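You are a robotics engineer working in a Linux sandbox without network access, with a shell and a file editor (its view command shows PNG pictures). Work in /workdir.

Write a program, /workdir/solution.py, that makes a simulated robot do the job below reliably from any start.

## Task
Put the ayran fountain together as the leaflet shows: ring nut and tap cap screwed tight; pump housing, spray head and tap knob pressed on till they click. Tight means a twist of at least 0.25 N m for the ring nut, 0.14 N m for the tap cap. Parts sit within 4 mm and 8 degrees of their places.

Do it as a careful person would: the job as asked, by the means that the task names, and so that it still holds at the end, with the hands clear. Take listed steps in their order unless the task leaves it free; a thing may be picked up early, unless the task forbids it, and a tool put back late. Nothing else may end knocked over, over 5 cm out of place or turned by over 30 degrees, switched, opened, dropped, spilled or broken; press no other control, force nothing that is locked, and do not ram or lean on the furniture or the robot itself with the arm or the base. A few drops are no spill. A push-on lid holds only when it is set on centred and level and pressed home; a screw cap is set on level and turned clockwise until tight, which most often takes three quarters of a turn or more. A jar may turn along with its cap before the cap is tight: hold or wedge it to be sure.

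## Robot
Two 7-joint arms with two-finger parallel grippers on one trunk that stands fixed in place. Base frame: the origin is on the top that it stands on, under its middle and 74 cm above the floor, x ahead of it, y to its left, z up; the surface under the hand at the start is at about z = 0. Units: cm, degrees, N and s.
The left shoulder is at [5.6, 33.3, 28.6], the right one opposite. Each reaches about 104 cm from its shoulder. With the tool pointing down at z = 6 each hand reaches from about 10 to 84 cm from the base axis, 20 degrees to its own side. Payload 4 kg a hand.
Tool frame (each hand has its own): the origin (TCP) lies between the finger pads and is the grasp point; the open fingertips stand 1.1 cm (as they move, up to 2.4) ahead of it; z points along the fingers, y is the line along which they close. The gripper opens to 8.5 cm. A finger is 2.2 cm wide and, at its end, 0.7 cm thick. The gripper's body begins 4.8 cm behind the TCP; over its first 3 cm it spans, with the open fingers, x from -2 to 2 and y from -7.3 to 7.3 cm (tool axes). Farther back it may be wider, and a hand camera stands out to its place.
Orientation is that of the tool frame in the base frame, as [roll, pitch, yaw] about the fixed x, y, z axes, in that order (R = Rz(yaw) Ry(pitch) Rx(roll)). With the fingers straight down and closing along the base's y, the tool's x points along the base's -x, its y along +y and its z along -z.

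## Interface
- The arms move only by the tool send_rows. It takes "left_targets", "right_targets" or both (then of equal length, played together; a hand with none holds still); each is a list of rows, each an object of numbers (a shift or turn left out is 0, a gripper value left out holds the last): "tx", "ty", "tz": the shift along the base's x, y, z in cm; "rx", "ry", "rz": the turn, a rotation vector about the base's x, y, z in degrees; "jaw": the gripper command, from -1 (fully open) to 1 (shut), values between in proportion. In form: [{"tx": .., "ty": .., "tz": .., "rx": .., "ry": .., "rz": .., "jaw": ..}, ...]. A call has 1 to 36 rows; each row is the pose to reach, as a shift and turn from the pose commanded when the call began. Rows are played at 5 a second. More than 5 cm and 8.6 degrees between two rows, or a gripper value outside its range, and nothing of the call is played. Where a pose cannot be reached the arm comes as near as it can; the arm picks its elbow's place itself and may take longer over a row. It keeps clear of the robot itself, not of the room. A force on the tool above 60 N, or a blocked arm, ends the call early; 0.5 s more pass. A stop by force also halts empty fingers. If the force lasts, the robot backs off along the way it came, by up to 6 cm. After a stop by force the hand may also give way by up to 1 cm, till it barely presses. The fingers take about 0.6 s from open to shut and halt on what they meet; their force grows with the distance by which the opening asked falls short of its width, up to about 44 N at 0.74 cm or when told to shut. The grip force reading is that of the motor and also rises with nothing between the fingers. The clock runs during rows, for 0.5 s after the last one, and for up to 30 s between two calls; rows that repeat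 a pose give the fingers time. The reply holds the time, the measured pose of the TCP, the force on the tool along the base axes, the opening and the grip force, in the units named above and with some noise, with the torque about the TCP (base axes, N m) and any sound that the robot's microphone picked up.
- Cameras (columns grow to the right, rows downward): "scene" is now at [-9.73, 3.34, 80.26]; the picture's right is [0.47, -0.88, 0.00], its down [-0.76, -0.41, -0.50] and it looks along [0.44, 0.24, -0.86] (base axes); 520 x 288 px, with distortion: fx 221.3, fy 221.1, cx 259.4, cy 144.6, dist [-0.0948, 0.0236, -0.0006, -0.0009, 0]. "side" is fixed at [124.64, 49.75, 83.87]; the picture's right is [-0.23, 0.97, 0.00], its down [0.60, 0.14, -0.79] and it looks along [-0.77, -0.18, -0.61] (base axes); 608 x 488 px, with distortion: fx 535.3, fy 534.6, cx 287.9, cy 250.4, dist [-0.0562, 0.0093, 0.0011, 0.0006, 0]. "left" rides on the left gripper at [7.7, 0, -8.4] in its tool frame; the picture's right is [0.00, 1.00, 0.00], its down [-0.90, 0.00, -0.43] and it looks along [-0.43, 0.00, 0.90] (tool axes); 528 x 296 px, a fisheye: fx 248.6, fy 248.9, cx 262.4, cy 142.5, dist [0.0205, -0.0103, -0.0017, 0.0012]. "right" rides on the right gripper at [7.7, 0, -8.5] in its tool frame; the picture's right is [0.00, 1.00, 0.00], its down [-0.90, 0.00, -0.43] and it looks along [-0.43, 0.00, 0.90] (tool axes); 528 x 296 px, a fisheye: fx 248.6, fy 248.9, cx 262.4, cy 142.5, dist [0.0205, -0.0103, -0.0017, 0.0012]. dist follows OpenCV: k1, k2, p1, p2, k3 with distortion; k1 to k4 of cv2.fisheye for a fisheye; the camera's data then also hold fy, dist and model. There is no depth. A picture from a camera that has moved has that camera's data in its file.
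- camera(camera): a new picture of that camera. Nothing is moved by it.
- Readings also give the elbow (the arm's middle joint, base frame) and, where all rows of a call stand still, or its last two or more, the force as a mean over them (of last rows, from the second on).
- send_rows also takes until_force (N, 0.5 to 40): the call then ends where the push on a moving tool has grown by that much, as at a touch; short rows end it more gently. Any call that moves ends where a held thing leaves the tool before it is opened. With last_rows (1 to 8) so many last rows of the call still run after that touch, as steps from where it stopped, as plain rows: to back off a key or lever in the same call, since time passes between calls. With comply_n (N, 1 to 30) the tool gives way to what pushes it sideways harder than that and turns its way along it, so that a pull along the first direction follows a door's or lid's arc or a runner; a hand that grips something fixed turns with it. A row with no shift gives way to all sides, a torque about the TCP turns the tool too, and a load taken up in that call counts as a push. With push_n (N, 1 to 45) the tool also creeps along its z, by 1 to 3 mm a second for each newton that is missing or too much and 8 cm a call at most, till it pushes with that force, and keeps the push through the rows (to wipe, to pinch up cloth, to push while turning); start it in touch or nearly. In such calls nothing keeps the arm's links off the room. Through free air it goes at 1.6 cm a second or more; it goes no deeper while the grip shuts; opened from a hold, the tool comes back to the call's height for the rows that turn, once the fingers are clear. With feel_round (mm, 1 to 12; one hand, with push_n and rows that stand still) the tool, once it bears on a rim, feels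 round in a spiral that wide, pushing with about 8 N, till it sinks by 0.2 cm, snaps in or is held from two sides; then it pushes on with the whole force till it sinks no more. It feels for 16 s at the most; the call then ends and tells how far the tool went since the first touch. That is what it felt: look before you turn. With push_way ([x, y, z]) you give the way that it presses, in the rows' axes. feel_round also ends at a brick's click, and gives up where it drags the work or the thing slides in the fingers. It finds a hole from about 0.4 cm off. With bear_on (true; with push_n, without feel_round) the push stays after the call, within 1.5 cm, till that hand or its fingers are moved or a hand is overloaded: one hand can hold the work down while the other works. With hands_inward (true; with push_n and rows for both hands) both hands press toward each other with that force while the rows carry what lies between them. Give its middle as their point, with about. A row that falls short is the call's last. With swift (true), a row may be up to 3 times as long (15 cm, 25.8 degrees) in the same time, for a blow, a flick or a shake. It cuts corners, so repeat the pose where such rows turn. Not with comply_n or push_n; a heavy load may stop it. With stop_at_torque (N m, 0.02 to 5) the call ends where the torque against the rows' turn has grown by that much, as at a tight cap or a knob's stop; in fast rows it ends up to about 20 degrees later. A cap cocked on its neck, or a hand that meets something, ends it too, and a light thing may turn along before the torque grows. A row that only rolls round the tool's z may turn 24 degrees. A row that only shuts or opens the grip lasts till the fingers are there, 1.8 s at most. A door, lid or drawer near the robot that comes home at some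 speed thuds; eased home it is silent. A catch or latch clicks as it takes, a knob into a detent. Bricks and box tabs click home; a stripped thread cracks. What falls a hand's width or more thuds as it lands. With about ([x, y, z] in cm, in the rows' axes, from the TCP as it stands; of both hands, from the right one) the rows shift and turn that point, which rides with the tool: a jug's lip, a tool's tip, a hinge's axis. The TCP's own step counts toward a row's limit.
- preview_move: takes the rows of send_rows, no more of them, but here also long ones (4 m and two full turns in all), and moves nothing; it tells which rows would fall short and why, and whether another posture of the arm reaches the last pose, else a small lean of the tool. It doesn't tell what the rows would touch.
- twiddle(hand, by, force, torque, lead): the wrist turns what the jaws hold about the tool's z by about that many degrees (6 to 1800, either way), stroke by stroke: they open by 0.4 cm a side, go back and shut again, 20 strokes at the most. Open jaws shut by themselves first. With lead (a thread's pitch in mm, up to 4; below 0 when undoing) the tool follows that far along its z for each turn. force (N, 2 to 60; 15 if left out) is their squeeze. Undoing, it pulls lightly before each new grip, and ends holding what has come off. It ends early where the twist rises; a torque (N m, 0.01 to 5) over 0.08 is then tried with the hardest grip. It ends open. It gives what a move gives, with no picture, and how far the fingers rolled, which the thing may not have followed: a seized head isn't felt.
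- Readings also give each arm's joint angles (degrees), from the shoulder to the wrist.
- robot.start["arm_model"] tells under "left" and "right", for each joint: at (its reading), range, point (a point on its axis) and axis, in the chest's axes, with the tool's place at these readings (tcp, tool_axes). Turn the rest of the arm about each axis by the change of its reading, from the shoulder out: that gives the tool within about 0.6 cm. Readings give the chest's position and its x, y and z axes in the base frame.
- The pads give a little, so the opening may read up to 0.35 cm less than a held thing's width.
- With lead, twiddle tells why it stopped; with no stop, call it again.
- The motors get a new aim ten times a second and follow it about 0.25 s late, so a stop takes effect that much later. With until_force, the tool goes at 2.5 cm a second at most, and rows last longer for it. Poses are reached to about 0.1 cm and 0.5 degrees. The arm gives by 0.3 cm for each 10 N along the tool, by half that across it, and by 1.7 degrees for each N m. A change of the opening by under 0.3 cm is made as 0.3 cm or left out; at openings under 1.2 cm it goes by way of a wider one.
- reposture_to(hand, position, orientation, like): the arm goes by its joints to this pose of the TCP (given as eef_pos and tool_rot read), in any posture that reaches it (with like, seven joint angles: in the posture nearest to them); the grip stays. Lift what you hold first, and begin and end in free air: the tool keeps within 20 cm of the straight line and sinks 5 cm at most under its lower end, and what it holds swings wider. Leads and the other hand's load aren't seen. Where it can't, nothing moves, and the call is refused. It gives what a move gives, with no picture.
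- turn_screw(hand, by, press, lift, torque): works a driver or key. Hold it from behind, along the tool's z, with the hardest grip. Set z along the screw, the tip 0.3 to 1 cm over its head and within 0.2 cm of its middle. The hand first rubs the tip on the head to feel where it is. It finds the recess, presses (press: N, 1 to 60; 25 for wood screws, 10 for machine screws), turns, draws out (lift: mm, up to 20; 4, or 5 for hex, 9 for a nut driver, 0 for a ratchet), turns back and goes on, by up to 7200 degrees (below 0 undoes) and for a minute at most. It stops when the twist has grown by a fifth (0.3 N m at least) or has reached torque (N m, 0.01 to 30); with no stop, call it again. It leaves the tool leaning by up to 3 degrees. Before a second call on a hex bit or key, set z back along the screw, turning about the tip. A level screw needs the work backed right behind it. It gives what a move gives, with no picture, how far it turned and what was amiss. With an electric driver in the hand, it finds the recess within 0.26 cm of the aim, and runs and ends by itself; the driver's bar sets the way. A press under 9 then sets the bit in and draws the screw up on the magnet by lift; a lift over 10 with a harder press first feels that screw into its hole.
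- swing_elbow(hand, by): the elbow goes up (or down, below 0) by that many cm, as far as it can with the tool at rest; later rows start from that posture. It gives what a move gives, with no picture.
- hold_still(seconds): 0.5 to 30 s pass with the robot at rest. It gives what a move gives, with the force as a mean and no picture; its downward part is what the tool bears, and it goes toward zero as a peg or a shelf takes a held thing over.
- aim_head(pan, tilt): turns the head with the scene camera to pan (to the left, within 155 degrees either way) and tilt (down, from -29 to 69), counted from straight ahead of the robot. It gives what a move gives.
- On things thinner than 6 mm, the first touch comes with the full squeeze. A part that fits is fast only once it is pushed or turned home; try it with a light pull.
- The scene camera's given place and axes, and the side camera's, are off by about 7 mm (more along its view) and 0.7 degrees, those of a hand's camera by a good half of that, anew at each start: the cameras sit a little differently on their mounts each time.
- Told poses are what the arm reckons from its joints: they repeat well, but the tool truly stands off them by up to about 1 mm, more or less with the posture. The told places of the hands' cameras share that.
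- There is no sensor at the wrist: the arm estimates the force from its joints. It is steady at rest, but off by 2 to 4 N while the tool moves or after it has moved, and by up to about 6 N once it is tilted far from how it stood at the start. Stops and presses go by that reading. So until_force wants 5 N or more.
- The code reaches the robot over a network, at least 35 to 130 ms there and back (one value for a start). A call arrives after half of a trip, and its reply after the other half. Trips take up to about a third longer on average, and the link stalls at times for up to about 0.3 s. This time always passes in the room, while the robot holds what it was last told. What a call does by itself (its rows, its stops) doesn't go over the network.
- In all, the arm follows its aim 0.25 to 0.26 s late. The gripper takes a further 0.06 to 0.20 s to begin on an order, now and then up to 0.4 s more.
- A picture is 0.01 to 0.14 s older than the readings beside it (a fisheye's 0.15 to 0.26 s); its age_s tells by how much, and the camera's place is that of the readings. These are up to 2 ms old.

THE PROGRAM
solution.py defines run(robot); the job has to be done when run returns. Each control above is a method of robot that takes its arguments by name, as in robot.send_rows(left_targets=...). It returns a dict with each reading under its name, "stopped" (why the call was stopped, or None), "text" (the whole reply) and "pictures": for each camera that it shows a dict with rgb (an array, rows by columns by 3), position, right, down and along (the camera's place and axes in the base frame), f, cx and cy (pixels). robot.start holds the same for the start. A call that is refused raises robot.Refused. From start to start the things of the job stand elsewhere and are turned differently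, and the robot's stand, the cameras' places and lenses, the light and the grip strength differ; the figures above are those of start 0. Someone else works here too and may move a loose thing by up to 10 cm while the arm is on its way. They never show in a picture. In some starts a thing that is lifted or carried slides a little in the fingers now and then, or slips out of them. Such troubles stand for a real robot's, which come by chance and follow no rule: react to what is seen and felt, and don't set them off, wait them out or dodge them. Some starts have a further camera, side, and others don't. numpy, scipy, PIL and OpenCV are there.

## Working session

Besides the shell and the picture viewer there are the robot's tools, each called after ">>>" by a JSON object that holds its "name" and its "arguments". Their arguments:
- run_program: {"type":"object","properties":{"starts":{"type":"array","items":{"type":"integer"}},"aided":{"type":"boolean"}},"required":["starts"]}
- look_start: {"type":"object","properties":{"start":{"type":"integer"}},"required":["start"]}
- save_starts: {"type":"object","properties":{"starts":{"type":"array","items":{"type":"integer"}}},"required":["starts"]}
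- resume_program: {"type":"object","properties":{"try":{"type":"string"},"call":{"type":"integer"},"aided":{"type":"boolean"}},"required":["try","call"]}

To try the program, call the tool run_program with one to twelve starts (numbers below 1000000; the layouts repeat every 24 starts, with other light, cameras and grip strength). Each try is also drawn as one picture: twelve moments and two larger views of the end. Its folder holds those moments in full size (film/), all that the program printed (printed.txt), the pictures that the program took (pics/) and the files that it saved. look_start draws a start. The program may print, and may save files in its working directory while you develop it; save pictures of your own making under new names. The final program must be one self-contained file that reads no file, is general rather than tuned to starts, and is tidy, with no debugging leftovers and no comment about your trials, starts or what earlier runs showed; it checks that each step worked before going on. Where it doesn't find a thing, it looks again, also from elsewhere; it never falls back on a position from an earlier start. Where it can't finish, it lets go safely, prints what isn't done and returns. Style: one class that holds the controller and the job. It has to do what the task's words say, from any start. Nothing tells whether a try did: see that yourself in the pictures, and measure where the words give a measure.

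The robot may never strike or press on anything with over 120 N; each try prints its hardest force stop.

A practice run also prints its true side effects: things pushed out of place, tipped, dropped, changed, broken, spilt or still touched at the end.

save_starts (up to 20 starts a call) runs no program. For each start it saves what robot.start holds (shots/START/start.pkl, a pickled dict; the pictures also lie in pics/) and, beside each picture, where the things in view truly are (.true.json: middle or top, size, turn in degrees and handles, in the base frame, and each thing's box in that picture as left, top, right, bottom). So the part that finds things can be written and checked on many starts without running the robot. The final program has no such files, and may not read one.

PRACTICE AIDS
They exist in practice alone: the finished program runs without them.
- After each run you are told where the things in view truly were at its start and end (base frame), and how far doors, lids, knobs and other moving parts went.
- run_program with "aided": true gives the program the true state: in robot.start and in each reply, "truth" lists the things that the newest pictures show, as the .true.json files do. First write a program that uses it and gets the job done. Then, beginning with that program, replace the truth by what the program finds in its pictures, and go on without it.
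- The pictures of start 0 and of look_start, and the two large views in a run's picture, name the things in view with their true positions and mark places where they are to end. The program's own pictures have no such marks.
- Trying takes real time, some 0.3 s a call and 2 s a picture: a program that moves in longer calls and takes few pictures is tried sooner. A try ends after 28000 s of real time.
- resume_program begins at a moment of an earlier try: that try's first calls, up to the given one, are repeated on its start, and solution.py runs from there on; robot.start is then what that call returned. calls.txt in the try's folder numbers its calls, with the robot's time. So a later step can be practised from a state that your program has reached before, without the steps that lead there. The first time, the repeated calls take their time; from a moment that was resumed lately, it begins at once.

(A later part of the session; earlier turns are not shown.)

>>> {"name": "run_program", "arguments": {"starts": [126,132,251,253,254,255,256,257,258,259,260,261], "aided": true}}

```text
start 126: the program ran to its end; ended at 1107 s after 473 calls; force stops 0; side effects: none; picture: runs/028_start126/film.png
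truly, at the start (base frame, cm): ayran fountain middle [30.9, 2.8, 9.4], turned 90.0 degrees; drip tray middle [39.5, 20.7, 1.1], turned 88.0 degrees; drip grid middle [40.4, 37.0, 1.0], turned 95.0 degrees; basin gasket middle [29.6, 23.6, 0.4], turned 81.0 degrees; copper basin middle [29.1, -24.4, 3.0], turned 84.0 degrees; impeller middle [22.1, 41.9, 0.9], turned 115.0 degrees; riser tube middle [6.3, 13.6, 5.8], turned 79.0 degrees; froth dish middle [17.6, 30.5, 1.7], turned 83.0 degrees; tap piston middle [7.3, 19.2, 4.6], turned 79.0 degrees; ring nut middle [29.5, 32.9, 0.8], turned 82.0 degrees; pump housing middle [21.6, 49.9, 2.6], turned 93.0 degrees; spray head middle [6.1, 41.9, 1.4], turned 116.0 degrees; tap cap middle [41.3, 49.7, 0.8], turned 80.0 degrees; tap knob middle [35.5, 55.3, 1.2], turned 72.0 degrees
truly, at the end (base frame, cm): ayran fountain middle [30.9, 2.8, 9.4], turned 90.0 degrees; drip tray middle [41.2, 2.7, 2.3], turned 90.0 degrees; drip grid middle [41.1, 2.7, 3.6], turned 90.0 degrees; basin gasket middle [26.5, 2.8, 13.9], turned -35.0 degrees; copper basin middle [29.1, 2.8, 17.3], turned 90.0 degrees; impeller middle [26.4, 2.8, 17.8], turned 8.0 degrees; riser tube middle [26.4, 2.8, 24.6], turned 165.0 degrees; froth dish middle [26.4, 2.9, 25.1], turned 16.0 degrees; tap piston middle [41.2, 2.9, 19.0], turned 48.0 degrees; ring nut middle [26.4, 2.8, 15.5], turned 15.0 degrees; pump housing middle [26.4, 2.8, 18.9], turned -13.0 degrees; spray head middle [26.4, 2.8, 30.0], turned 101.0 degrees; tap cap middle [41.2, 2.9, 19.7], turned 2.0 degrees; tap knob middle [41.2, 2.8, 23.1], turned -3.0 degrees

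start 132: the program ran to its end; ended at 3112 s after 640 calls; force stops 1, the hardest at 60 N; side effects: none; picture: runs/028_start132/film.png
truly, at the start (base frame, cm): ayran fountain middle [30.7, 29.7, 9.4], turned 92.0 degrees; drip tray middle [49.9, 42.9, 1.1], turned 83.0 degrees; drip grid middle [48.0, 58.9, 1.0], turned 96.0 degrees; basin gasket middle [39.0, 44.5, 0.4], turned 90.0 degrees; copper basin middle [34.9, -3.1, 3.0], turned 61.0 degrees; impeller middle [40.1, 62.9, 0.9], turned 109.0 degrees; riser tube middle [26.5, 45.7, 5.8], turned 79.0 degrees; froth dish middle [25.9, 63.7, 1.7], turned 90.0 degrees; tap piston middle [27.5, 51.2, 4.6], turned 79.0 degrees; ring nut middle [37.1, 53.0, 0.8], turned 106.0 degrees; pump housing middle [38.4, 73.4, 2.6], turned 75.0 degrees; spray head middle [26.8, 73.1, 1.4], turned 92.0 degrees; tap cap middle [47.4, 69.7, 0.8], turned 78.0 degrees; tap knob middle [47.1, 75.8, 1.2], turned 71.0 degrees; drying block middle [27.0, 48.5, 1.4], turned 79.0 degrees
truly, at the end (base frame, cm): ayran fountain middle [30.7, 29.7, 9.4], turned 92.0 degrees; drip tray middle [40.9, 30.1, 2.3], turned 93.0 degrees; drip grid middle [40.9, 30.2, 3.6], turned 93.0 degrees; basin gasket middle [26.3, 29.5, 13.9], turned 0.0 degrees; copper basin middle [29.0, 29.6, 17.3], turned 92.0 degrees; impeller middle [26.3, 29.5, 17.8], turned 48.0 degrees; riser tube middle [26.2, 29.5, 24.6], turned 62.0 degrees; froth dish middle [26.2, 29.5, 25.1], turned 33.0 degrees; tap piston middle [41.1, 30.2, 19.0], turned 50.0 degrees; ring nut middle [26.2, 29.5, 15.5], turned 58.0 degrees; pump housing middle [26.2, 29.5, 18.9], turned 16.0 degrees; spray head middle [26.2, 29.5, 30.0], turned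 20.0 degrees; tap cap middle [41.1, 30.3, 20.9], turned -137.0 degrees; tap knob middle [47.1, 75.8, 1.2], turned 71.0 degrees; drying block middle [26.9, 48.5, 1.4], turned 80.0 degrees

start 251: the program ran to its end; ended at 396 s after 222 calls; force stops 0; side effects: none; picture: runs/028_start251/film.png
truly, at the start (base frame, cm): ayran fountain middle [28.1, 26.7, 9.4], turned 96.0 degrees; drip tray middle [49.4, 44.8, 1.1], turned 74.0 degrees; drip grid middle [52.0, 56.3, 1.0], turned 86.0 degrees; basin gasket middle [36.0, 44.3, 0.4], turned 117.0 degrees; copper basin middle [25.2, -2.9, 3.0], turned 76.0 degrees; impeller middle [36.2, 53.3, 0.9], turned 118.0 degrees; riser tube middle [24.5, 47.2, 5.8], turned 95.0 degrees; froth dish middle [29.5, 62.2, 1.7], turned 86.0 degrees; tap piston middle [24.0, 52.8, 4.6], turned 95.0 degrees; ring nut middle [44.2, 55.5, 0.8], turned 81.0 degrees; pump housing middle [38.7, 71.7, 2.6], turned 90.0 degrees; spray head middle [26.5, 73.1, 1.4], turned 112.0 degrees; tap cap middle [46.4, 68.4, 0.8], turned 92.0 degrees; tap knob middle [38.8, 79.9, 1.2], turned 63.0 degrees; leaflet middle [7.3, 64.5, 13.3], turned 96.0 degrees; drying block middle [24.2, 50.0, 1.4], turned 95.0 degrees
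truly, at the end (base frame, cm): ayran fountain middle [28.1, 26.7, 9.4], turned 96.0 degrees; drip tray middle [38.4, 27.8, 2.3], turned 96.0 degrees; drip grid middle [38.5, 27.9, 3.6], turned 96.0 degrees; basin gasket middle [23.7, 26.3, 13.9], turned 20.0 degrees; copper basin middle [21.7, 2.8, 3.0], turned 75.0 degrees; impeller middle [36.2, 53.3, 0.9], turned 118.0 degrees; riser tube middle [24.5, 47.2, 5.8], turned 95.0 degrees; froth dish middle [29.5, 62.2, 1.7], turned 86.0 degrees; tap piston middle [24.0, 52.8, 4.6], turned 95.0 degrees; ring nut middle [44.2, 55.5, 0.8], turned 81.0 degrees; pump housing middle [38.7, 71.7, 2.6], turned 90.0 degrees; spray head middle [26.5, 73.1, 1.4], turned 112.0 degrees; tap cap middle [46.4, 68.4, 0.8], turned 92.0 degrees; tap knob middle [38.8, 79.9, 1.2], turned 63.0 degrees; drying block middle [24.2, 50.0, 1.4], turned 95.0 degrees

start 253: the program ran to its end; ended at 230 s after 135 calls; force stops 2, the hardest at 79 N; side effects: none; picture: runs/028_start253/film.png
truly, at the start (base frame, cm): ayran fountain middle [29.3, 26.2, 9.4], turned 76.0 degrees; drip tray middle [49.5, 45.4, 1.1], turned 84.0 degrees; drip grid middle [49.1, 58.2, 1.0], turned 91.0 degrees; basin gasket middle [39.0, 44.5, 0.4], turned 90.0 degrees; copper basin middle [39.9, -4.8, 3.0], turned 93.0 degrees; impeller middle [40.5, 60.2, 0.9], turned 112.0 degrees; riser tube middle [28.2, 46.3, 5.8], turned 121.0 degrees; froth dish middle [28.4, 62.6, 1.7], turned 78.0 degrees; tap piston middle [25.3, 51.1, 4.6], turned 121.0 degrees; ring nut middle [40.4, 52.3, 0.8], turned 87.0 degrees; pump housing middle [35.6, 73.2, 2.6], turned 114.0 degrees; spray head middle [24.9, 74.9, 1.4], turned 72.0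 degrees; tap cap middle [47.9, 69.8, 0.8], turned 73.0 degrees; tap knob middle [48.4, 76.6, 1.2], turned 114.0 degrees; drying block middle [26.7, 48.7, 1.4], turned 121.0 degrees
truly, at the end (base frame, cm): ayran fountain middle [31.0, 18.5, 9.4], turned 55.0 degrees; drip tray middle [50.5, 46.5, 1.1], turned 85.0 degrees; drip grid middle [49.1, 58.2, 1.0], turned 91.0 degrees; basin gasket middle [39.0, 44.5, 0.4], turned 90.0 degrees; copper basin middle [39.6, -5.9, 3.0], turned 96.0 degrees; impeller middle [40.5, 60.2, 0.9], turned 112.0 degrees; riser tube middle [28.2, 46.3, 5.8], turned 121.0 degrees; froth dish middle [28.4, 62.6, 1.7], turned 78.0 degrees; tap piston middle [25.3, 51.1, 4.6], turned 121.0 degrees; ring nut middle [40.4, 52.3, 0.8], turned 87.0 degrees; pump housing middle [35.6, 73.2, 2.6], turned 114.0 degrees; spray head middle [24.9, 74.9, 1.4], turned 72.0 degrees; tap cap middle [47.9, 69.8, 0.8], turned 73.0 degrees; tap knob middle [48.4, 76.6, 1.2], turned 114.0 degrees; drying block middle [26.7, 48.7, 1.4], turned 121.0 degrees

start 254: the program ran to its end; ended at 1054 s after 488 calls; force stops 0; side effects: none; picture: runs/028_start254/film.png
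truly, at the start (base frame, cm): ayran fountain middle [31.4, 26.8, 9.4], turned 91.0 degrees; drip tray middle [48.5, 44.2, 1.1], turned 82.0 degrees; drip grid middle [50.8, 57.9, 1.0], turned 78.0 degrees; basin gasket middle [36.9, 43.1, 0.4], turned 93.0 degrees; copper basin middle [27.5, 0.1, 3.0], turned 83.0 degrees; impeller middle [37.9, 63.5, 0.9], turned 116.0 degrees; riser tube middle [26.5, 44.5, 5.8], turned 91.0 degrees; froth dish middle [28.6, 59.9, 1.7], turned 99.0 degrees; tap piston middle [26.4, 50.1, 4.6], turned 91.0 degrees; ring nut middle [39.4, 52.8, 0.8], turned 114.0 degrees; pump housing middle [39.1, 74.4, 2.6], turned 116.0 degrees; spray head middle [26.7, 72.2, 1.4], turned 84.0 degrees; tap cap middle [50.0, 66.4, 0.8], turned 102.0 degrees; tap knob middle [38.5, 81.1, 1.2], turned 71.0 degrees; drying block middle [26.5, 47.3, 1.4], turned 91.0 degrees; leaflet middle [5.5, 64.8, 13.3], turned 88.0 degrees
truly, at the end (base frame, cm): ayran fountain middle [34.3, 35.4, 10.3], turned 142.0 degrees; drip tray middle [39.9, 44.0, 3.3], turned 142.0 degrees; drip grid middle [40.0, 43.6, 4.6], turned 142.0 degrees; basin gasket middle [32.0, 31.5, 14.8], turned 39.0 degrees; copper basin middle [34.0, 33.3, 18.2], turned 142.0 degrees; impeller middle [32.4, 31.2, 18.6], turned 113.0 degrees; riser tube middle [34.3, 15.4, 4.2], turned 174.0 degrees; froth dish middle [34.5, 16.2, 3.9], turned 108.0 degrees; tap piston middle [41.8, 42.5, 22.3], turned 61.0 degrees; ring nut middle [32.1, 31.3, 16.3], turned 110.0 degrees; pump housing middle [36.7, 27.8, 17.4], turned 34.0 degrees; spray head middle [35.5, 20.3, 2.1], turned 148.0 degrees; tap cap middle [50.0, 66.4, 0.8], turned 102.0 degrees; tap knob middle [38.5, 81.1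, 1.2], turned 71.0 degrees; leaflet middle [5.5, 64.8, 13.3], turned 88.0 degrees; drying block middle [25.1, 48.7, 1.4], turned 85.0 degrees

start 255: the program ran to its end; ended at 966 s after 394 calls; force stops 0; side effects: none; picture: runs/028_start255/film.png
truly, at the start (base frame, cm): ayran fountain middle [31.1, 23.2, 9.4], turned 91.0 degrees; drip tray middle [49.6, 43.3, 1.1], turned 101.0 degrees; drip grid middle [50.5, 60.8, 1.0], turned 75.0 degrees; basin gasket middle [37.4, 39.9, 0.4], turned 99.0 degrees; copper basin middle [25.0, -3.3, 3.0], turned 100.0 degrees; impeller middle [38.3, 61.2, 0.9], turned 81.0 degrees; riser tube middle [25.7, 44.8, 5.8], turned 122.0 degrees; froth dish middle [26.7, 61.7, 1.7], turned 79.0 degrees; tap piston middle [22.8, 49.5, 4.6], turned 122.0 degrees; ring nut middle [39.9, 54.0, 0.8], turned 83.0 degrees; pump housing middle [40.1, 70.5, 2.6], turned 81.0 degrees; spray head middle [28.6, 76.3, 1.4], turned 60.0 degrees; tap cap middle [47.7, 69.9, 0.8], turned 84.0 degrees; tap knob middle [40.3, 79.4, 1.2], turned 97.0 degrees; drying block middle [24.3, 47.2, 1.4], turned 122.0 degrees
truly, at the end (base frame, cm): ayran fountain middle [31.1, 23.2, 9.4], turned 91.0 degrees; drip tray middle [41.5, 23.5, 2.3], turned 91.0 degrees; drip grid middle [41.5, 23.7, 3.6], turned 91.0 degrees; basin gasket middle [26.6, 23.1, 13.9], turned -6.0 degrees; copper basin middle [29.3, 23.2, 17.3], turned 91.0 degrees; impeller middle [26.5, 23.1, 17.8], turned 8.0 degrees; riser tube middle [26.6, 23.1, 24.6], turned 136.0 degrees; froth dish middle [26.5, 23.1, 25.1], turned -10.0 degrees; tap piston middle [41.4, 23.5, 19.0], turned 122.0 degrees; ring nut middle [26.6, 23.1, 15.5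], turned -17.0 degrees; pump housing middle [26.6, 23.1, 18.9], turned 8.0 degrees; spray head middle [26.6, 23.1, 30.0], turned -29.0 degrees; tap cap middle [41.4, 23.5, 19.7], turned 72.0 degrees; tap knob middle [41.5, 23.5, 23.1], turned 24.0 degrees; drying block middle [24.3, 47.1, 1.4], turned 122.0 degrees

start 256: the program ran to its end; ended at 1042 s after 426 calls; force stops 0; side effects: none; picture: runs/028_start256/film.png
truly, at the start (base frame, cm): ayran fountain middle [32.6, 24.8, 9.4], turned 89.0 degrees; drip tray middle [49.3, 43.6, 1.1], turned 98.0 degrees; drip grid middle [46.4, 57.0, 1.0], turned 80.0 degrees; basin gasket middle [38.7, 41.8, 0.4], turned 89.0 degrees; copper basin middle [30.6, -3.3, 3.0], turned 75.0 degrees; impeller middle [42.1, 65.2, 0.9], turned 102.0 degrees; riser tube middle [28.6, 47.1, 5.8], turned 103.0 degrees; froth dish middle [28.5, 63.3, 1.7], turned 90.0 degrees; tap piston middle [27.3, 52.5, 4.6], turned 103.0 degrees; ring nut middle [38.1, 53.3, 0.8], turned 90.0 degrees; pump housing middle [40.1, 75.6, 2.6], turned 71.0 degrees; spray head middle [32.7, 77.5, 1.4], turned 82.0 degrees; tap cap middle [52.6, 68.3, 0.8], turned 77.0 degrees; tap knob middle [47.8, 78.7, 1.2], turned 87.0 degrees; leaflet middle [9.9, 68.6, 13.3], turned 88.0 degrees; drying block middle [28.0, 49.8, 1.4], turned 103.0 degrees
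truly, at the end (base frame, cm): ayran fountain middle [32.6, 24.9, 9.4], turned 90.0 degrees; drip tray middle [43.0, 24.7, 2.3], turned 90.0 degrees; drip grid middle [43.1, 24.7, 3.6], turned 89.0 degrees; basin gasket middle [28.2, 24.8, 13.9], turned 73.0 degrees; copper basin middle [30.8, 24.9, 17.3], turned 90.0 degrees; impeller middle [28.2, 24.9, 17.8], turned 43.0 degrees; riser tube middle [28.2, 24.9, 24.6], turned 44.0 degrees; froth dish middle [28.2, 24.9, 25.1], turned 14.0 degrees; tap piston middle [42.9, 24.7, 19.0], turned 44.0 degrees; ring nut middle [28.1, 24.9, 15.5], turned 29.0 degrees; pump housing middle [28.1, 24.9, 18.9], turned 10.0 degrees; spray head middle [28.2, 24.9, 30.0], turned 6.0 degrees; tap cap middle [42.9, 24.8, 19.7], turned 31.0 degrees; tap knob middle [43.0, 24.7, 23.1], turned 27.0 degrees; drying block middle [27.9, 49.8, 1.4], turned 103.0 degrees

start 257: the program ran to its end; ended at 1004 s after 412 calls; force stops 0; side effects: none; picture: runs/028_start257/film.png
truly, at the start (base frame, cm): ayran fountain middle [38.6, 24.7, 9.4], turned 89.0 degrees; drip tray middle [50.2, 47.0, 1.1], turned 91.0 degrees; drip grid middle [50.8, 60.1, 1.0], turned 91.0 degrees; basin gasket middle [37.7, 44.5, 0.4], turned 78.0 degrees; copper basin middle [32.0, -1.8, 3.0], turned 81.0 degrees; impeller middle [38.5, 62.4, 0.9], turned 83.0 degrees; riser tube middle [26.3, 44.8, 5.8], turned 116.0 degrees; froth dish middle [28.5, 61.8, 1.7], turned 85.0 degrees; tap piston middle [23.9, 49.8, 4.6], turned 116.0 degrees; ring nut middle [39.5, 55.5, 0.8], turned 84.0 degrees; pump housing middle [38.9, 71.2, 2.6], turned 75.0 degrees; spray head middle [30.0, 77.4, 1.4], turned 111.0 degrees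; tap cap middle [52.4, 68.3, 0.8], turned 110.0 degrees; tap knob middle [49.8, 73.9, 1.2], turned 105.0 degrees; leaflet middle [2.9, 62.4, 13.3], turned 71.0 degrees; drying block middle [25.1, 47.3, 1.4], turned 116.0 degrees
truly, at the end (base frame, cm): ayran fountain middle [38.6, 24.7, 9.4], turned 89.0 degrees; drip tray middle [49.0, 24.5, 2.3], turned 88.0 degrees; drip grid middle [49.0, 24.4, 3.6], turned 88.0 degrees; basin gasket middle [34.2, 24.8, 13.9], turned 18.0 degrees; copper basin middle [36.8, 24.7, 17.3], turned 89.0 degrees; impeller middle [34.2, 24.7, 17.8], turned 26.0 degrees; riser tube middle [34.1, 24.8, 24.6], turned 92.0 degrees; froth dish middle [34.1, 24.8, 25.1], turned 28.0 degrees; tap piston middle [49.0, 24.4, 19.0], turned 59.0 degrees; ring nut middle [34.1, 24.8, 15.5], turned -2.0 degrees; pump housing middle [34.1, 24.8, 18.9], turned 14.0 degrees; spray head middle [34.1, 24.8, 30.0], turned 34.0 degrees; tap cap middle [48.9, 24.4, 19.7], turned 49.0 degrees; tap knob middle [49.0, 24.4, 23.1], turned 42.0 degrees

start 258: the program ran to its end; ended at 1019 s after 419 calls; force stops 0; side effects: none; picture: runs/028_start258/film.png
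truly, at the start (base frame, cm): ayran fountain middle [36.2, 25.3, 9.4], turned 97.0 degrees; drip tray middle [49.4, 44.2, 1.1], turned 83.0 degrees; drip grid middle [49.0, 58.3, 1.0], turned 102.0 degrees; basin gasket middle [40.0, 47.6, 0.4], turned 111.0 degrees; copper basin middle [33.4, -6.0, 3.0], turned 74.0 degrees; impeller middle [38.3, 65.0, 0.9], turned 64.0 degrees; riser tube middle [31.2, 44.0, 5.8], turned 96.0 degrees; froth dish middle [29.3, 60.7, 1.7], turned 87.0 degrees; tap piston middle [30.6, 49.5, 4.6], turned 96.0 degrees; ring nut middle [39.8, 56.0, 0.8], turned 89.0 degrees; pump housing middle [40.5, 74.0, 2.6], turned 99.0 degrees; spray head middle [31.7, 75.4, 1.4], turned 60.0 degrees; tap cap middle [51.1, 67.1, 0.8], turned 107.0 degrees; tap knob middle [50.4, 73.4, 1.2], turned 96.0 degrees; drying block middle [30.9, 46.7, 1.4], turned 96.0 degrees; leaflet middle [5.7, 65.8, 13.3], turned 91.0 degrees
truly, at the end (base frame, cm): ayran fountain middle [36.2, 25.3, 9.4], turned 97.0 degrees; drip tray middle [46.6, 26.5, 2.3], turned 97.0 degrees; drip grid middle [46.7, 26.5, 3.6], turned 96.0 degrees; basin gasket middle [31.8, 24.8, 13.9], turned 75.0 degrees; copper basin middle [34.5, 25.1, 17.3], turned 97.0 degrees; impeller middle [31.8, 24.8, 17.8], turned -5.0 degrees; riser tube middle [31.8, 24.8, 24.6], turned 22.0 degrees; froth dish middle [31.8, 24.8, 25.1], turned 19.0 degrees; tap piston middle [46.6, 26.5, 19.0], turned 53.0 degrees; ring nut middle [31.8, 24.8, 15.5], turned 31.0 degrees; pump housing middle [31.8, 24.8, 18.9], turned 31.0 degrees; spray head middle [31.8, 24.8, 30.0], turned -23.0 degrees; tap cap middle [46.5, 26.5, 19.7], turned 40.0 degrees; tap knob middle [46.6, 26.5, 23.1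], turned 42.0 degrees; drying block middle [31.0, 46.7, 1.4], turned 96.0 degrees

start 259: the program ran to its end; ended at 963 s after 403 calls; force stops 0; side effects: none; picture: runs/028_start259/film.png
truly, at the start (base frame, cm): ayran fountain middle [32.9, 26.3, 9.4], turned 77.0 degrees; drip tray middle [49.7, 46.1, 1.1], turned 82.0 degrees; drip grid middle [49.3, 56.8, 1.0], turned 92.0 degrees; basin gasket middle [40.1, 44.9, 0.4], turned 108.0 degrees; copper basin middle [38.5, -2.6, 3.0], turned 90.0 degrees; impeller middle [38.7, 62.0, 0.9], turned 93.0 degrees; riser tube middle [27.9, 43.6, 5.8], turned 76.0 degrees; froth dish middle [26.4, 64.1, 1.7], turned 89.0 degrees; tap piston middle [29.3, 49.0, 4.6], turned 76.0 degrees; ring nut middle [38.2, 54.0, 0.8], turned 77.0 degrees; pump housing middle [35.9, 71.2, 2.6], turned 101.0 degrees; spray head middle [23.5, 73.9, 1.4], turned 102.0 degrees; tap cap middle [47.0, 67.6, 0.8], turned 79.0 degrees; tap knob middle [50.8, 74.6, 1.2], turned 113.0 degrees; drying block middle [28.6, 46.3, 1.4], turned 76.0 degrees; leaflet middle [7.1, 68.0, 13.3], turned 85.0 degrees
truly, at the end (base frame, cm): ayran fountain middle [32.9, 26.3, 9.4], turned 77.0 degrees; drip tray middle [43.0, 24.0, 2.3], turned 77.0 degrees; drip grid middle [43.0, 23.9, 3.6], turned 77.0 degrees; basin gasket middle [28.6, 27.4, 13.9], turned 82.0 degrees; copper basin middle [31.2, 26.8, 17.3], turned 77.0 degrees; impeller middle [28.6, 27.4, 17.8], turned 33.0 degrees; riser tube middle [28.6, 27.3, 24.6], turned -73.0 degrees; froth dish middle [28.6, 27.4, 25.1], turned 16.0 degrees; tap piston middle [43.0, 23.9, 19.0], turned 16.0 degrees; ring nut middle [28.6, 27.3, 15.5], turned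 6.0 degrees; pump housing middle [28.6, 27.3, 18.9], turned 43.0 degrees; spray head middle [28.6, 27.3, 30.0], turned 59.0 degrees; tap cap middle [42.9, 24.0, 19.7], turned 36.0 degrees; tap knob middle [43.0, 23.9, 23.1], turned 55.0 degrees; drying block middle [28.6, 46.3, 1.4], turned 76.0 degrees

start 260: the program ran to its end; ended at 1017 s after 434 calls; force stops 0; side effects: none; picture: runs/028_start260/film.png
truly, at the start (base frame, cm): ayran fountain middle [32.6, 25.5, 9.4], turned 79.0 degrees; drip tray middle [47.7, 45.1, 1.1], turned 76.0 degrees; drip grid middle [49.6, 56.6, 1.0], turned 73.0 degrees; basin gasket middle [34.4, 42.5, 0.4], turned 97.0 degrees; copper basin middle [32.4, -5.4, 3.0], turned 68.0 degrees; impeller middle [37.9, 64.2, 0.9], turned 101.0 degrees; riser tube middle [23.8, 43.1, 5.8], turned 109.0 degrees; froth dish middle [28.2, 59.0, 1.7], turned 97.0 degrees; tap piston middle [22.0, 48.4, 4.6], turned 109.0 degrees; ring nut middle [38.1, 55.8, 0.8], turned 85.0 degrees; pump housing middle [31.7, 71.8, 2.6], turned 97.0 degrees; spray head middle [23.5, 72.1, 1.4], turned 97.0 degrees; tap cap middle [48.0, 67.8, 0.8], turned 110.0 degrees; tap knob middle [45.2, 74.6, 1.2], turned 114.0 degrees; drying block middle [22.9, 45.8, 1.4], turned 109.0 degrees
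truly, at the end (base frame, cm): ayran fountain middle [32.6, 25.5, 9.4], turned 79.0 degrees; drip tray middle [42.7, 23.6, 2.3], turned 78.0 degrees; drip grid middle [42.8, 23.6, 3.6], turned 79.0 degrees; basin gasket middle [28.2, 26.4, 13.9], turned -36.0 degrees; copper basin middle [30.7, 25.8, 17.3], turned 79.0 degrees; impeller middle [28.1, 26.4, 17.8], turned 29.0 degrees; riser tube middle [28.2, 26.4, 24.6], turned 67.0 degrees; froth dish middle [28.1, 26.4, 25.1], turned 40.0 degrees; tap piston middle [42.6, 23.5, 19.0], turned 109.0 degrees; ring nut middle [28.1, 26.4, 15.5], turned 33.0 degrees; pump housing middle [28.1, 26.4, 18.9], turned 11.0 degrees; spray head middle [28.2, 26.4, 30.0], turned 26.0 degrees; tap cap middle [42.6, 23.5, 19.7], turned 15.0 degrees; tap knob middle [42.6, 23.5, 23.1], turned 58.0 degrees; drying block middle [22.9, 45.8, 1.4], turned 109.0 degrees

start 261: the program ran to its end; ended at 1085 s after 465 calls; force stops 0; side effects: none; picture: runs/028_start261/film.png
truly, at the start (base frame, cm): ayran fountain middle [35.6, 27.2, 9.4], turned 100.0 degrees; drip tray middle [47.1, 47.1, 1.1], turned 89.0 degrees; drip grid middle [51.8, 58.4, 1.0], turned 90.0 degrees; basin gasket middle [38.6, 44.2, 0.4], turned 87.0 degrees; copper basin middle [32.0, -3.9, 3.0], turned 98.0 degrees; impeller middle [43.1, 66.5, 0.9], turned 96.0 degrees; riser tube middle [27.3, 47.2, 5.8], turned 76.0 degrees; froth dish middle [29.2, 63.1, 1.7], turned 89.0 degrees; tap piston middle [28.7, 52.7, 4.6], turned 76.0 degrees; ring nut middle [37.6, 53.0, 0.8], turned 91.0 degrees; pump housing middle [32.2, 73.3, 2.6], turned 87.0 degrees; spray head middle [24.3, 74.8, 1.4], turned 97.0 degrees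; tap cap middle [45.2, 60.8, 0.8], turned 88.0 degrees; tap knob middle [43.5, 75.0, 1.2], turned 129.0 degrees; drying block middle [28.0, 49.9, 1.4], turned 76.0 degrees
truly, at the end (base frame, cm): ayran fountain middle [35.6, 27.2, 9.4], turned 100.0 degrees; drip tray middle [45.8, 29.2, 2.3], turned 100.0 degrees; drip grid middle [46.0, 29.2, 3.6], turned 101.0 degrees; basin gasket middle [31.2, 26.4, 13.9], turned 24.0 degrees; copper basin middle [33.8, 26.9, 17.3], turned 100.0 degrees; impeller middle [31.2, 26.5, 17.8], turned -13.0 degrees; riser tube middle [31.1, 26.5, 24.6], turned -6.0 degrees; froth dish middle [31.1, 26.5, 25.1], turned 26.0 degrees; tap piston middle [45.8, 29.1, 19.0], turned 25.0 degrees; ring nut middle [31.2, 26.4, 15.5], turned 55.0 degrees; pump housing middle [31.2, 26.4, 18.9], turned 6.0 degrees; spray head middle [31.1, 26.5, 30.0], turned 79.0 degrees; tap cap middle [45.7, 29.1, 19.7], turned 80.0 degrees; tap knob middle [45.8, 29.1, 23.1], turned 80.0 degrees; drying block middle [27.9, 49.9, 1.4], turned 75.0 degrees
```

```bash
cd /workdir && N=22 python dev/dig.py 028
```

```text
028_start126 END 1107.4 473 last knob ok snaps 3 tight 2
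    [28] found fountain [26.4 2.3] err [-0.05 -0.55 0. ] yaw -0.0
    [44] found grid [40.2 36.5] err [-0.23 -0.51 0. ] yaw 0.9
    [76] hover grid p25 w 0.4 belief [-0.56 3.81 -3.61] true [-0.68 3.81 -3.95] tilt 3 to seat [-0.09 0.05 -0.3 ] to axis [14.7 0. ]
    [82] sighted grid p26 sup 0.86 shift [-0.3 -0.07] err [-0.21 -0.02 0. ] yaw -0.3
    [216] lifted impeller p56 w 3.56 belief [-0.06 0.01 -2.73] true [-0.08 -0.02 -2.78] tilt 2
    [223] hover impeller p57 w 3.52 belief [-0.06 0.01 -2.73] true [-0.07 -0. -2.83] tilt 2 to seat [-0.01 0.01 -0.1 ] to axis [-0.1 0. ]
    [294] send_rows stopped: stopped in row 12 (left hand): the held thing left the tool; the commanded pose is now the measured one | heard thud
    [295] SAY dish: it slipped out of the fingers | widths 0.0 5.0 hand [ 28.4 19.2 29.5 -250.6 -29.8 -0.3] true (array([27.5, 22.7, -0.2]), -28.0, 4)
    [303] found dish [27.5 22.6] err [ 0.01 -0.08 0. ]
    [314] send_rows stopped: stopped in row 4 (left hand): the held thing left the tool; the commanded pose is now the measured one | heard None
    [315] SAY dish: it slipped out of the fingers | widths 0.0 5.0 hand [ 29.4 23.1 11.8 -164.9 -14.9 0.2] true (array([27.6, 23.5, 0. ]), -29.0, 0)
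    [322] found dish [27.6 23.4] err [ 0.04 -0.07 0. ]
    [353] sighted head p92 sup 0.73 shift [-0.06 -0.06] err [-0.15 -0.22 0. ]
    [430] feel cap 19.970089807524165
    [431] send_rows stopped: stopped in row 2 (left hand): it sank and bears again, or is held from two sides; the commanded pose is now the measured one | heard None
028_start132 END 3111.5 640 last cap BAD cap[0.11 0.24 1.2 ] knob[  7.7  45.5 -21.9] snaps 2 tight 1
    [54] sighted tray p15 sup 0.77 shift [0.25 0.02] err [ 0.29 -0.02 0. ] yaw -0.1
    [58] sighted tray p16 sup 0.58 shift [-0.04 -0.04] err [ 0.25 -0.06 0. ] yaw 0.2
    [61] lifted tray p18 w 0.27 belief [-0.34 -4.34 -4.09] true [-0.04 -4.4 -4.17] tilt 0
    [71] sighted tray p20 sup 0.92 shift [-0.06 0.03] err [ 0.21 -0.03 0. ] yaw -0.7
    [73] sighted grid p21 sup 0.86 shift [ 0.4 -0.07] err [ 0.3 -0.09 0. ] yaw 1.0
    [77] sighted grid p22 sup 0.76 shift [-0.05 0. ] err [ 0.25 -0.09 0. ] yaw 1.0
    [78] gripped grid p23 w 0.41 belief [-0.61 -3.82 -3.63] true [-0.35 -3.94 -3.75] tilt 0
    [80] lifted grid p24 w 0.41 belief [-0.61 -3.82 -3.63] true [-0.35 -3.96 -3.78] tilt 0
    [84] hover grid p25 w 0.41 belief [-0.61 -3.82 -3.63] true [-0.35 -3.96 -3.78] tilt 0 to seat [-0.31 0.13 0. ] to axis [14.6 0.66]
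    [90] sighted grid p26 sup 0.89 shift [0.03 0.02] err [ 0.23 -0.12 -0. ] yaw -0.7
    [98] sighted gasket p28 sup 0.82 shift [ 0. -0.03] err [ 0.21 -0.1 0. ]
    [108] hover gasket p33 w 0.65 belief [-0.1 -2.58 -2.59] true [ 0.02 -2.54 -2.78] tilt 2 to seat [-0.1 -0.05 -0.15] to axis [ 0.1 -0.14]
    [126] sighted gasket p34 sup 0.88 shift [0.11 0.01] err [ 0.21 -0.04 0. ]
    [139] sighted basin p37 sup 0.91 shift [-0.03 -0.05] err [ 0.11 -0.21 0. ] yaw 0.1
    [148] sighted basin p38 sup 0.86 shift [-0.1 -0.08] err [ 0.01 -0.29 0. ] yaw -0.2
    [159] SAY basin: it would not go on | widths 3.97 3.97 hand [ 26.1 41.3 25.8 -87.8 0.3 0.1] true (array([26.50164477, 29.40577136, 20. ]), 2.0, 0)
    [196] hover basin p50 w 3.97 belief [11.94 -0.05 -5.56] true [11.95 -0.04 -6.07] tilt 1 to seat [ 0.01 0.01 -0.5 ] to axis [ 0.2 -0.08]
    [200] SAY basin: it would not go on | widths 4.0 4.0 hand [ 26. 41.3 25.8 -87.5 0.4 0.1] true (array([26.40164477, 29.40577136, 19.6 ]), 2.0, 0)
    [203] hover basin p52 w 4.0 belief [11.94 -0.05 -5.56] true [11.74 -0.01 -6.45] tilt 1 to seat [ 0.1 0.15 -0.8 ] to axis [ 6.74 -31.43]
    [243] SAY basin: it would not go on | widths 3.97 3.97 hand [ 26. 41.3 26. -87.5 0.5 0. ] true (array([26.50370026, 29.35869292, 20. ]), 3.0, 1)
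    [275] sighted basin p65 sup 0.86 shift [-0.12 -0.07] err [-0.07 -0.22 0. ] yaw -0.4
    [280] send_rows stopped: stopped in row 5 (right hand): the held thing left the tool; the commanded pose is now the measured one | heard None
028_start251 END 396.5 222 last basin BAD basin[ -6.88 -22.13 -14.3 ] nut[ 23.52  26.96 -14.7 ] impeller housing riser dish head piston cap knob snaps 0 tight 0
    [99] hover gasket p33 w 0.64 belief [ 0.03 -2.6 -2.54] true [ 0.03 -2.61 -2.77] tilt 2 to seat [ 0.02 0.04 -0.25] to axis [0.08 0.07]
    [142] SAY basin: the fingers met something on their way to it | widths 6.05 6.0 hand [ 29.1 11.4 7.9 -284.8 -0.3 0.1] true (array([19.09200027, 3.49881142, 0. ]), -15.0, 0)
    [158] sighted basin p46 sup 0.12 shift [-0.8 1.38] err [ 6.21 -2.18 0. ] yaw -1.6
    [162] found basin [19.1 3.5] err [0. 0.05 0. ] yaw -0.2
    [172] SAY basin: the fingers met something on their way to it | widths 6.05 6.83 hand [ 22.2 15. 6. -285.3 0.1 -0. ] true (array([19.09200027, 3.49881142, 0. ]), -15.0, 0)
    [184] SAY basin: the fingers met something on their way to it | widths 6.05 6.83 hand [ 22.3 15.1 6. -285.2 0.3 0.1] true (array([19.09200027, 3.49881142, 0. ]), -15.0, 0)
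    [196] SAY basin: the fingers met something on their way to it | widths 6.05 6.83 hand [ 22.3 15. 6. -285.2 -0.1 -0. ] true (array([19.09200027, 3.49881142, 0. ]), -15.0, 0)
    [208] SAY basin: the fingers met something on their way to it | widths 6.05 6.83 hand [ 22.3 15.1 6. -285.3 -0.2 0. ] true (array([19.09200027, 3.49881142, 0. ]), -15.0, 0)
    [220] SAY basin: the fingers met something on their way to it | widths 6.05 6.83 hand [ 22.2 15.1 6. -285.1 0.1 -0. ] true (array([19.09200027, 3.49881142, 0. ]), -15.0, 0)
028_start253 END 229.6 135 last tray BAD tray[-10.39  34.12  -1.2 ] grid[-18.24  42.9   -2.6 ] gasket basin nut impeller housing riser dish head piston cap knob snaps 0 tight 0
    [47] MOVED ayran fountain [29.3, 26.2, 9.4] [34.7, 22.9, 9.4] 0
    [58] MOVED ayran fountain [34.7, 22.9, 9.4] [32.0, 19.7, 9.4] 0
    [59] send_rows stopped: stopped in row 4 (left hand): the force on the tool passed its limit at 79 N (the readings are from after the stop); the commanded pose is now the measured one | heard None
    [60] SAY tray: the left hand did not get where it was sent | widths 0.27 8.53 hand [ 40.6 18.7 11.2 -193.5 -11.3 1.9] true (array([41.1, 22.9, 6.6]), -13.0, 3)
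    [78] MOVED ayran fountain [31.9, 19.7, 9.4] [31.5, 19.1, 9.4] 0
    [79] send_rows stopped: stopped in row 4 (left hand): the force on the tool passed its limit at 60 N (the readings are from after the stop); the commanded pose is now the measured one | heard None
    [80] SAY tray: the left hand did not get where it was sent | widths 0.27 8.53 hand [ 40.1 19.6 9.8 -193.1 -11.8 3.5] true (array([40.4, 23.8, 5. ]), -12.0, 4)
    [81] send_rows stopped: stopped in row 11 (left hand): the held thing left the tool; the commanded pose is now the measured one | heard None
    [82] SAY tray: it slipped out of the fingers | widths 0.0 8.53 hand [ 50.4 41.2 11.1 -185.3 -13. 0.3] true (array([50.4, 46.3, 0. ]), -5.0, 0)
    [89] found tray [50.3 46.2] err [-0.08 -0.05 0. ] yaw -0.0
    [103] SAY tray: the left hand did not get where it was sent | widths 0.27 8.53 hand [ 39.9 19.6 9.2 -193.4 -11.7 3.3] true (array([40.3, 23.8, 4.4]), -13.0, 4)
    [105] SAY tray: the left hand did not get where it was sent | widths 0.27 8.53 hand [ 49.4 41.7 9.3 -186.4 -13.2 -4.2] true (array([49.4, 46.3, 5.1]), -7.0, 3)
    [125] SAY tray: the left hand did not get where it was sent | widths 0.27 8.53 hand [ 39.7 19.6 8.9 -193.7 -12. 3. ] true (array([40.2, 23.7, 4.2]), -13.0, 4)
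    [127] SAY the left hand did not get where it was sent | widths 0.27 8.53 hand [ 49.7 42. 9.6 -186.2 -12.9 -3. ] true (array([49.7, 46.5, 5.5]), -7.0, 2)
028_start254 END 1053.1 488 last piston BAD tray[-0.08  0.88  0.7 ] grid[-0.33  0.56  0.7 ] gasket basin nut impeller housing riser dish head piston cap knob snaps 2 tight 1
    [76] feel grid 3.383129554176128
    [77] send_rows stopped: stopped in row 2 (left hand): it sank and bears again, or is held from two sides; the commanded pose is now the measured one | heard None
    [130] hover basin p41 w 3.96 belief [-11.9 -0.04 -5.65] true [-11.89 -0.04 -5.93] tilt 1 to seat [ 0.01 0.01 -0.3 ] to axis [ 0. -0.12]
    [189] feel impeller 18.47004701720346
    [190] send_rows stopped: stopped in row 2 (left hand): it sank and bears again, or is held from two sides; the commanded pose is now the measured one | heard None
    [207] send_rows stopped: stopped in row 6 (left hand): the held thing left the tool; the commanded pose is now the measured one | heard None
    [208] SAY housing: it slipped out of the fingers | widths 0.0 5.01 hand [ 39. 74.2 8.6 -134.8 -0.1 0. ] true (array([39.3, 75. , 0. ]), 28.0, 0)
    [219] found housing [39.3 74.9] err [ 0.04 -0.07 0. ]
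    [346] MOVED ayran fountain [31.4, 26.8, 9.4] [33.9, 26.7, 11.6] 11
    [346] MOVED drip tray [41.8, 26.9, 2.3] [45.4, 27.1, 6.7] 11
    [346] MOVED drip grid [41.8, 26.8, 3.6] [45.1, 26.9, 8.0] 11
    [346] MOVED basin gasket [27.0, 26.6, 13.9] [28.6, 26.5, 15.2] 11
    [346] MOVED copper basin [29.6, 26.7, 17.3] [30.6, 26.6, 19.1] 11
    [346] MOVED impeller [27.0, 26.6, 17.8] [27.9, 26.5, 19.0] 11
    [346] MOVED riser tube [26.9, 26.6, 24.6] [26.3, 26.4, 25.7] 14
    [346] MOVED froth dish [26.9, 26.7, 25.1] [26.1, 26.5, 26.1] 14
    [346] MOVED ring nut [26.9, 26.6, 15.5] [28.3, 26.5, 16.7] 11
    [346] MOVED pump housing [26.9, 26.6, 18.9] [27.6, 26.5, 20.1] 11
    [346] MOVED spray head [26.9, 26.6, 30.0] [24.9, 26.4, 30.9] 14
    [347] SAY piston: it would not go on | widths 0.85 5.01 hand [ 41.3 27. 29.9 -193.2 -0.9 -0.8] true (array([41.7, 27.1, 21.3]), -73.0, 9)
    [348] MOVED ayran fountain [33.9, 26.7, 11.6] [36.3, 37.2, 9.4] 0
    [348] MOVED drip tray [45.4, 27.1, 6.7] [44.5, 43.3, 2.3] 0
028_start255 END 965.5 394 last knob BAD grid[0.11 0.32 0.  ] snaps 3 tight 2
    [59] feel tray 2.0874953287919658
    [60] send_rows stopped: stopped in row 2 (left hand): it sank and bears again, or is held from two sides; the commanded pose is now the measured one | heard None
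    [101] hover gasket p33 w 0.65 belief [ 0.05 -2.65 -2.56] true [ 0.06 -2.61 -2.77] tilt 2 to seat [-0.04 -0.04 -0.25] to axis [-0. -0.02]
    [139] hover basin p40 w 3.96 belief [-11.87 -0.06 -5.77] true [-11.88 -0. -6.21] tilt 1 to seat [ 0.06 0.02 -0.4 ] to axis [0.1 0.03]
    [310] sighted piston p79 sup 0.89 shift [-0.06 0.04] err [ 0.07 0.25 -0. ]
    [315] gripped piston p81 w 0.84 belief [-2.18 -0.03 -8.51] true [-1.91 0.02 -8.62] tilt 1
    [346] feel cap 20.07
    [347] send_rows stopped: stopped in row 2 (left hand): it sank and bears again, or is held from two sides; the commanded pose is now the measured one | heard None
028_start256 END 1041.5 426 last knob ok snaps 3 tight 2
    [48] sighted tray p16 sup 0.59 shift [-0.04 -0.06] err [ 0.03 -0.08 0. ] yaw -0.8
    [63] sighted grid p21 sup 0.16 shift [-1.58 1.81] err [-4.75 9.77 0. ] yaw 0.4
    [68] found grid [49.7 51.3] err [0.01 2.28 0. ] yaw -0.3
    [70] sighted grid p24 sup 0.02 shift [-2. -0.53] err [-1.98 1.75 0. ] yaw 6.3
    [79] found grid [49.5 49. ] err [-0.24 -0.01 0. ] yaw -0.0
    [98] sighted grid p32 sup 0.87 shift [ 0.23 -0.03] err [ 0.24 -0.06 -0. ] yaw -0.1
    [114] hover gasket p39 w 0.65 belief [ 0.03 2.65 -2.62] true [ 0.1 2.55 -2.8 ] tilt 2 to seat [-0.03 0.11 -0.25] to axis [-0. 0.02]
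    [151] hover basin p47 w 3.97 belief [-11.87 -0.03 -5.72] true [-11.76 0.06 -6.2 ] tilt 1 to seat [-0.03 0.06 -0.5 ] to axis [-0. -0.03]
    [209] hover impeller p60 w 3.41 belief [-0.07 -0.03 -2.47] true [-0.06 0. -2.78] tilt 2 to seat [-0.03 0.01 -0.3 ] to axis [-0. -0.08]
    [381] feel cap 20.09002233717441
    [382] send_rows stopped: stopped in row 2 (left hand): it sank and bears again, or is held from two sides; the commanded pose is now the measured one | heard None
    [414] feel knob 22.99005512461541
    [415] send_rows stopped: stopped in row 2 (left hand): it sank and bears again, or is held from two sides; the commanded pose is now the measured one | heard None
028_start257 END 1004.3 412 last knob ok snaps 3 tight 2
    [48] sighted tray p16 sup 0.58 shift [ 0.02 -0.05] err [-0.09 0.04 0. ] yaw 0.2
    [96] hover gasket p33 w 0.65 belief [ 0.02 -2.54 -2.56] true [-0.02 -2.53 -2.71] tilt 2 to seat [ 0.06 -0. -0.15] to axis [-0. 0.02]
    [283] hover dish p72 w 2.52 belief [-0.04 0.01 -3.65] true [-0.08 0.05 -4.04] tilt 0 to seat [ 0.01 -0.02 -0.35] to axis [-0.1 0.02]
    [286] feel dish 23.70012695536642
    [287] send_rows stopped: stopped in row 2 (left hand): it sank and bears again, or is held from two sides; the commanded pose is now the measured one | heard None
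028_start258 END 1019.1 419 last knob ok snaps 3 tight 2
    [48] sighted tray p15 sup 0.39 shift [-0.07 1.19] err [-0.31 -1.93 0. ] yaw -0.2
    [53] found tray [49.6 47.2] err [-0.03 -0.03 0. ] yaw -0.2
    [107] hover gasket p36 w 0.65 belief [ 0.02 -2.51 -2.58] true [-0.01 -2.53 -2.78] tilt 2 to seat [ 0.03 -0.03 -0.15] to axis [ 0.07 -0.05]
    [213] feel impeller 18.56988286754492
    [214] send_rows stopped: stopped in row 2 (left hand): it sank and bears again, or is held from two sides; the commanded pose is now the measured one | heard None
    [375] feel cap 20.08995694570345
    [376] send_rows stopped: stopped in row 2 (left hand): it sank and bears again, or is held from two sides; the commanded pose is now the measured one | heard None
    [407] feel knob 23.11995584350172
    [408] send_rows stopped: stopped in row 2 (left hand): it sank and bears again, or is held from two sides; the commanded pose is now the measured one | heard None
028_start259 END 963.0 403 last knob ok snaps 3 tight 2
    [96] hover gasket p33 w 0.65 belief [ 0.1 -2.57 -2.51] true [ 0.09 -2.55 -2.7 ] tilt 2 to seat [ 0.09 0.05 -0.15] to axis [0.08 0.09]
    [401] sighted knob p97 sup 0.74 shift [-0.15 -0.03] err [-0.22 0.05 0. ]
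028_start260 END 1016.9 434 last knob ok snaps 3 tight 2
    [28] found fountain [28.7 26.9] err [0.5 0.58 0. ] yaw -0.3
    [99] hover gasket p33 w 0.65 belief [ 0.06 -2.61 -2.57] true [ 0.04 -2.53 -2.76] tilt 2 to seat [ 0.06 -0.12 -0.15] to axis [ 0.02 -0.06]
    [244] sighted riser p62 sup 0.81 shift [-0.03 0.01] err [-0.09 0.22 0. ]
    [364] send_rows stopped: stopped in row 5 (left hand): the held thing left the tool; the commanded pose is now the measured one | heard thud
    [365] SAY cap: it slipped out of the fingers | widths 0.0 5.0 hand [ 50.5 55.7 15.2 -143.8 0.2 -0.5] true (array([49.5, 61.1, 0. ]), -3.0, 0)
    [374] found cap [49.5 61.2] err [-0.04 0.12 0. ]
028_start261 END 1084.7 465 last knob BAD grid[0.29 0.16 0.  ] snaps 3 tight 2
    [42] found head [ 30.3 -15.1] err [ 5.96 -89.89 0. ]
    [51] send_rows stopped: stopped in row 6 (left hand): the held thing left the tool; the commanded pose is now the measured one | heard None
    [52] SAY tray: it slipped out of the fingers | widths 0.0 8.52 hand [ 48. 42.8 7.2 -180.8 -24.6 -0.3] true (array([47.1, 46.7, 0. ]), 0.0, 0)
    [59] found tray [47.1 46.7] err [0.03 0.05 0. ] yaw -0.4
    [113] hover gasket p39 w 0.64 belief [ 0.04 -2.58 -2.46] true [ 0.08 -2.57 -2.67] tilt 2 to seat [-0.05 0.06 -0.25] to axis [-0.07 0.08]
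    [187] hover nut p57 w 5.8 belief [-0.04 0.06 -2.3 ] true [-0.13 -0.02 -2. ] tilt 1 to seat [0.15 0.06 0.25] to axis [0.13 0.08]
    [310] sighted head p83 sup 0.02 shift [ 1.05 -1.51] err [ 7.01 -91.4 0. ]
    [314] found head NOT
    [344] found head [24.3 74.9] err [-0.03 0.12 0. ]
    [421] feel cap 20.079713798175028
    [422] send_rows stopped: stopped in row 2 (left hand): it sank and bears again, or is held from two sides; the commanded pose is now the measured one | heard None
```

```bash
cd /workdir && sed -n 1,200p runs/028_start253/log.txt | grep -v "cand\|found" | sed -n 14,40p | cut -c1-200; sed -n 44,50p runs/028_start253/calls.txt | cut -c1-200; grep -H MOVED runs/02[2345]*/log.txt | cut -c1-160 | head
```

```text
[42] travel left [ 33.9  25.3  27.  -90.    0.    0. ] cost 12 gap 8.3
[44] travel left [ 25.9  23.3  29.  -90.    0.    0. ] cost 6 gap 8.1
[46] calibrated 0.88 err [-0.06 -0.01  0.  ] yaw 0.3 [-0.11 -0.01  0.05] [-0.14  0.21 -0.03]
[46]    whiteness [1.9980237  0.00070921]
[46] ==== tray t=77.8
[46] plan tray [18.4 18.4  1.3  1.3 58.1 48.6  1.3  1.3 69.6 53.5] [  0. -12.   0.]
[46] travel left [  50.6   40.8    9.  -185.4  -12.5    0. ] cost 28 gap 4.1
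[47] MOVED ayran fountain [29.3, 26.2, 9.4] [34.7, 22.9, 9.4] 0
[48] sighted tray p15 sup 0.70 shift [-0.06  0.22] err [-0.13  0.08  0.  ] yaw -0.1
[52] sighted tray p16 sup 0.61 shift [ 0.02 -0.02] err [-0.11  0.07  0.  ] yaw 0.1
[53] gripped tray p17 w 0.27 stance [  49.5   41.1    4.1 -186.1  -12.7   -0.3] belief [-0.34 -4.3  -4.16] true [-0.46 -4.32 -4.13] tilt 0 F [-0.2, -1.5, 1.4]
[55] lifted tray p18 w 0.27 stance [  49.4   41.2    7.1 -186.1  -12.7   -0.3] belief [-0.34 -4.3  -4.16] true [-0.5  -4.3  -4.13] tilt 0 F [2.1, -1.5, -2.9]
[57] travel left [  39.4   19.3   10.5 -193.7  -12.7   -0.3] cost 21 gap 2.4
[58] MOVED ayran fountain [34.7, 22.9, 9.4] [32.0, 19.7, 9.4] 0
[59] send_rows stopped: stopped in row 4 (left hand): the force on the tool passed its limit at 79 N (the readings are from after the stop); the commanded pose is now the measured one | heard None
[60] SAY tray: the left hand did not get where it was sent | widths 0.27 8.53 hand [  40.6   18.7   11.2 -193.5  -11.3    1.9] true (array([41.1, 22.9,  6.6]), -13.0, 3)
[60] travel left [  50.1   41.    11.  -186.1  -12.7   -0.3] cost 18 gap 3.2
[62] hover tray p20 w 0.27 stance [  49.5   41.1    8.1 -186.2  -12.7   -0.2] belief [-0.34 -4.3  -4.16] true [-0.45 -4.32 -4.25] tilt 1 to seat [ 0.13  0.02 -0.1 ] to axis [21.54 23.62] F [-0.6, 0.7,
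[64] set tray -0.01 true (array([49.5, 45.5,  0. ]), -6.0, 0)
[66] ==== tray t=125.0
[66] plan tray [18.4 18.4  1.3  1.3 58.1 48.6  1.3  1.3 68.5 53.4] [  0. -12.   0.]
[66] travel left [  50.5   41.     9.  -186.1  -12.5    0. ] cost 1 gap 4.3
[68] sighted tray p21 sup 0.77 shift [0.13 0.12] err [0.   0.11 0.  ] yaw 0.3
[72] sighted tray p22 sup 0.62 shift [-0.06 -0.01] err [-0.06  0.1   0.  ] yaw 0.3
[73] gripped tray p23 w 0.27 stance [  49.7   41.2    4.2 -185.3  -12.8    0.2] belief [-0.32 -4.35 -4.18] true [-0.31 -4.35 -4.18] tilt 0 F [0.1, -0.4, -0.5]
[75] lifted tray p24 w 0.27 stance [  49.6   41.2    7.1 -185.3  -12.8    0.2] belief [-0.32 -4.35 -4.18] true [-0.28 -4.35 -4.17] tilt 0 F [2.0, 0.3, -2.0]
[77] travel left [  39.5   19.3   10.6 -193.3  -12.8    0.2] cost 21 gap 2.4
44 76.2 s camera
45 77.8 s send_rows
46 77.9 s camera
47 96.2 s send_rows
48 96.3 s camera
49 98.0 s send_rows
50 99.4 s send_rows
```

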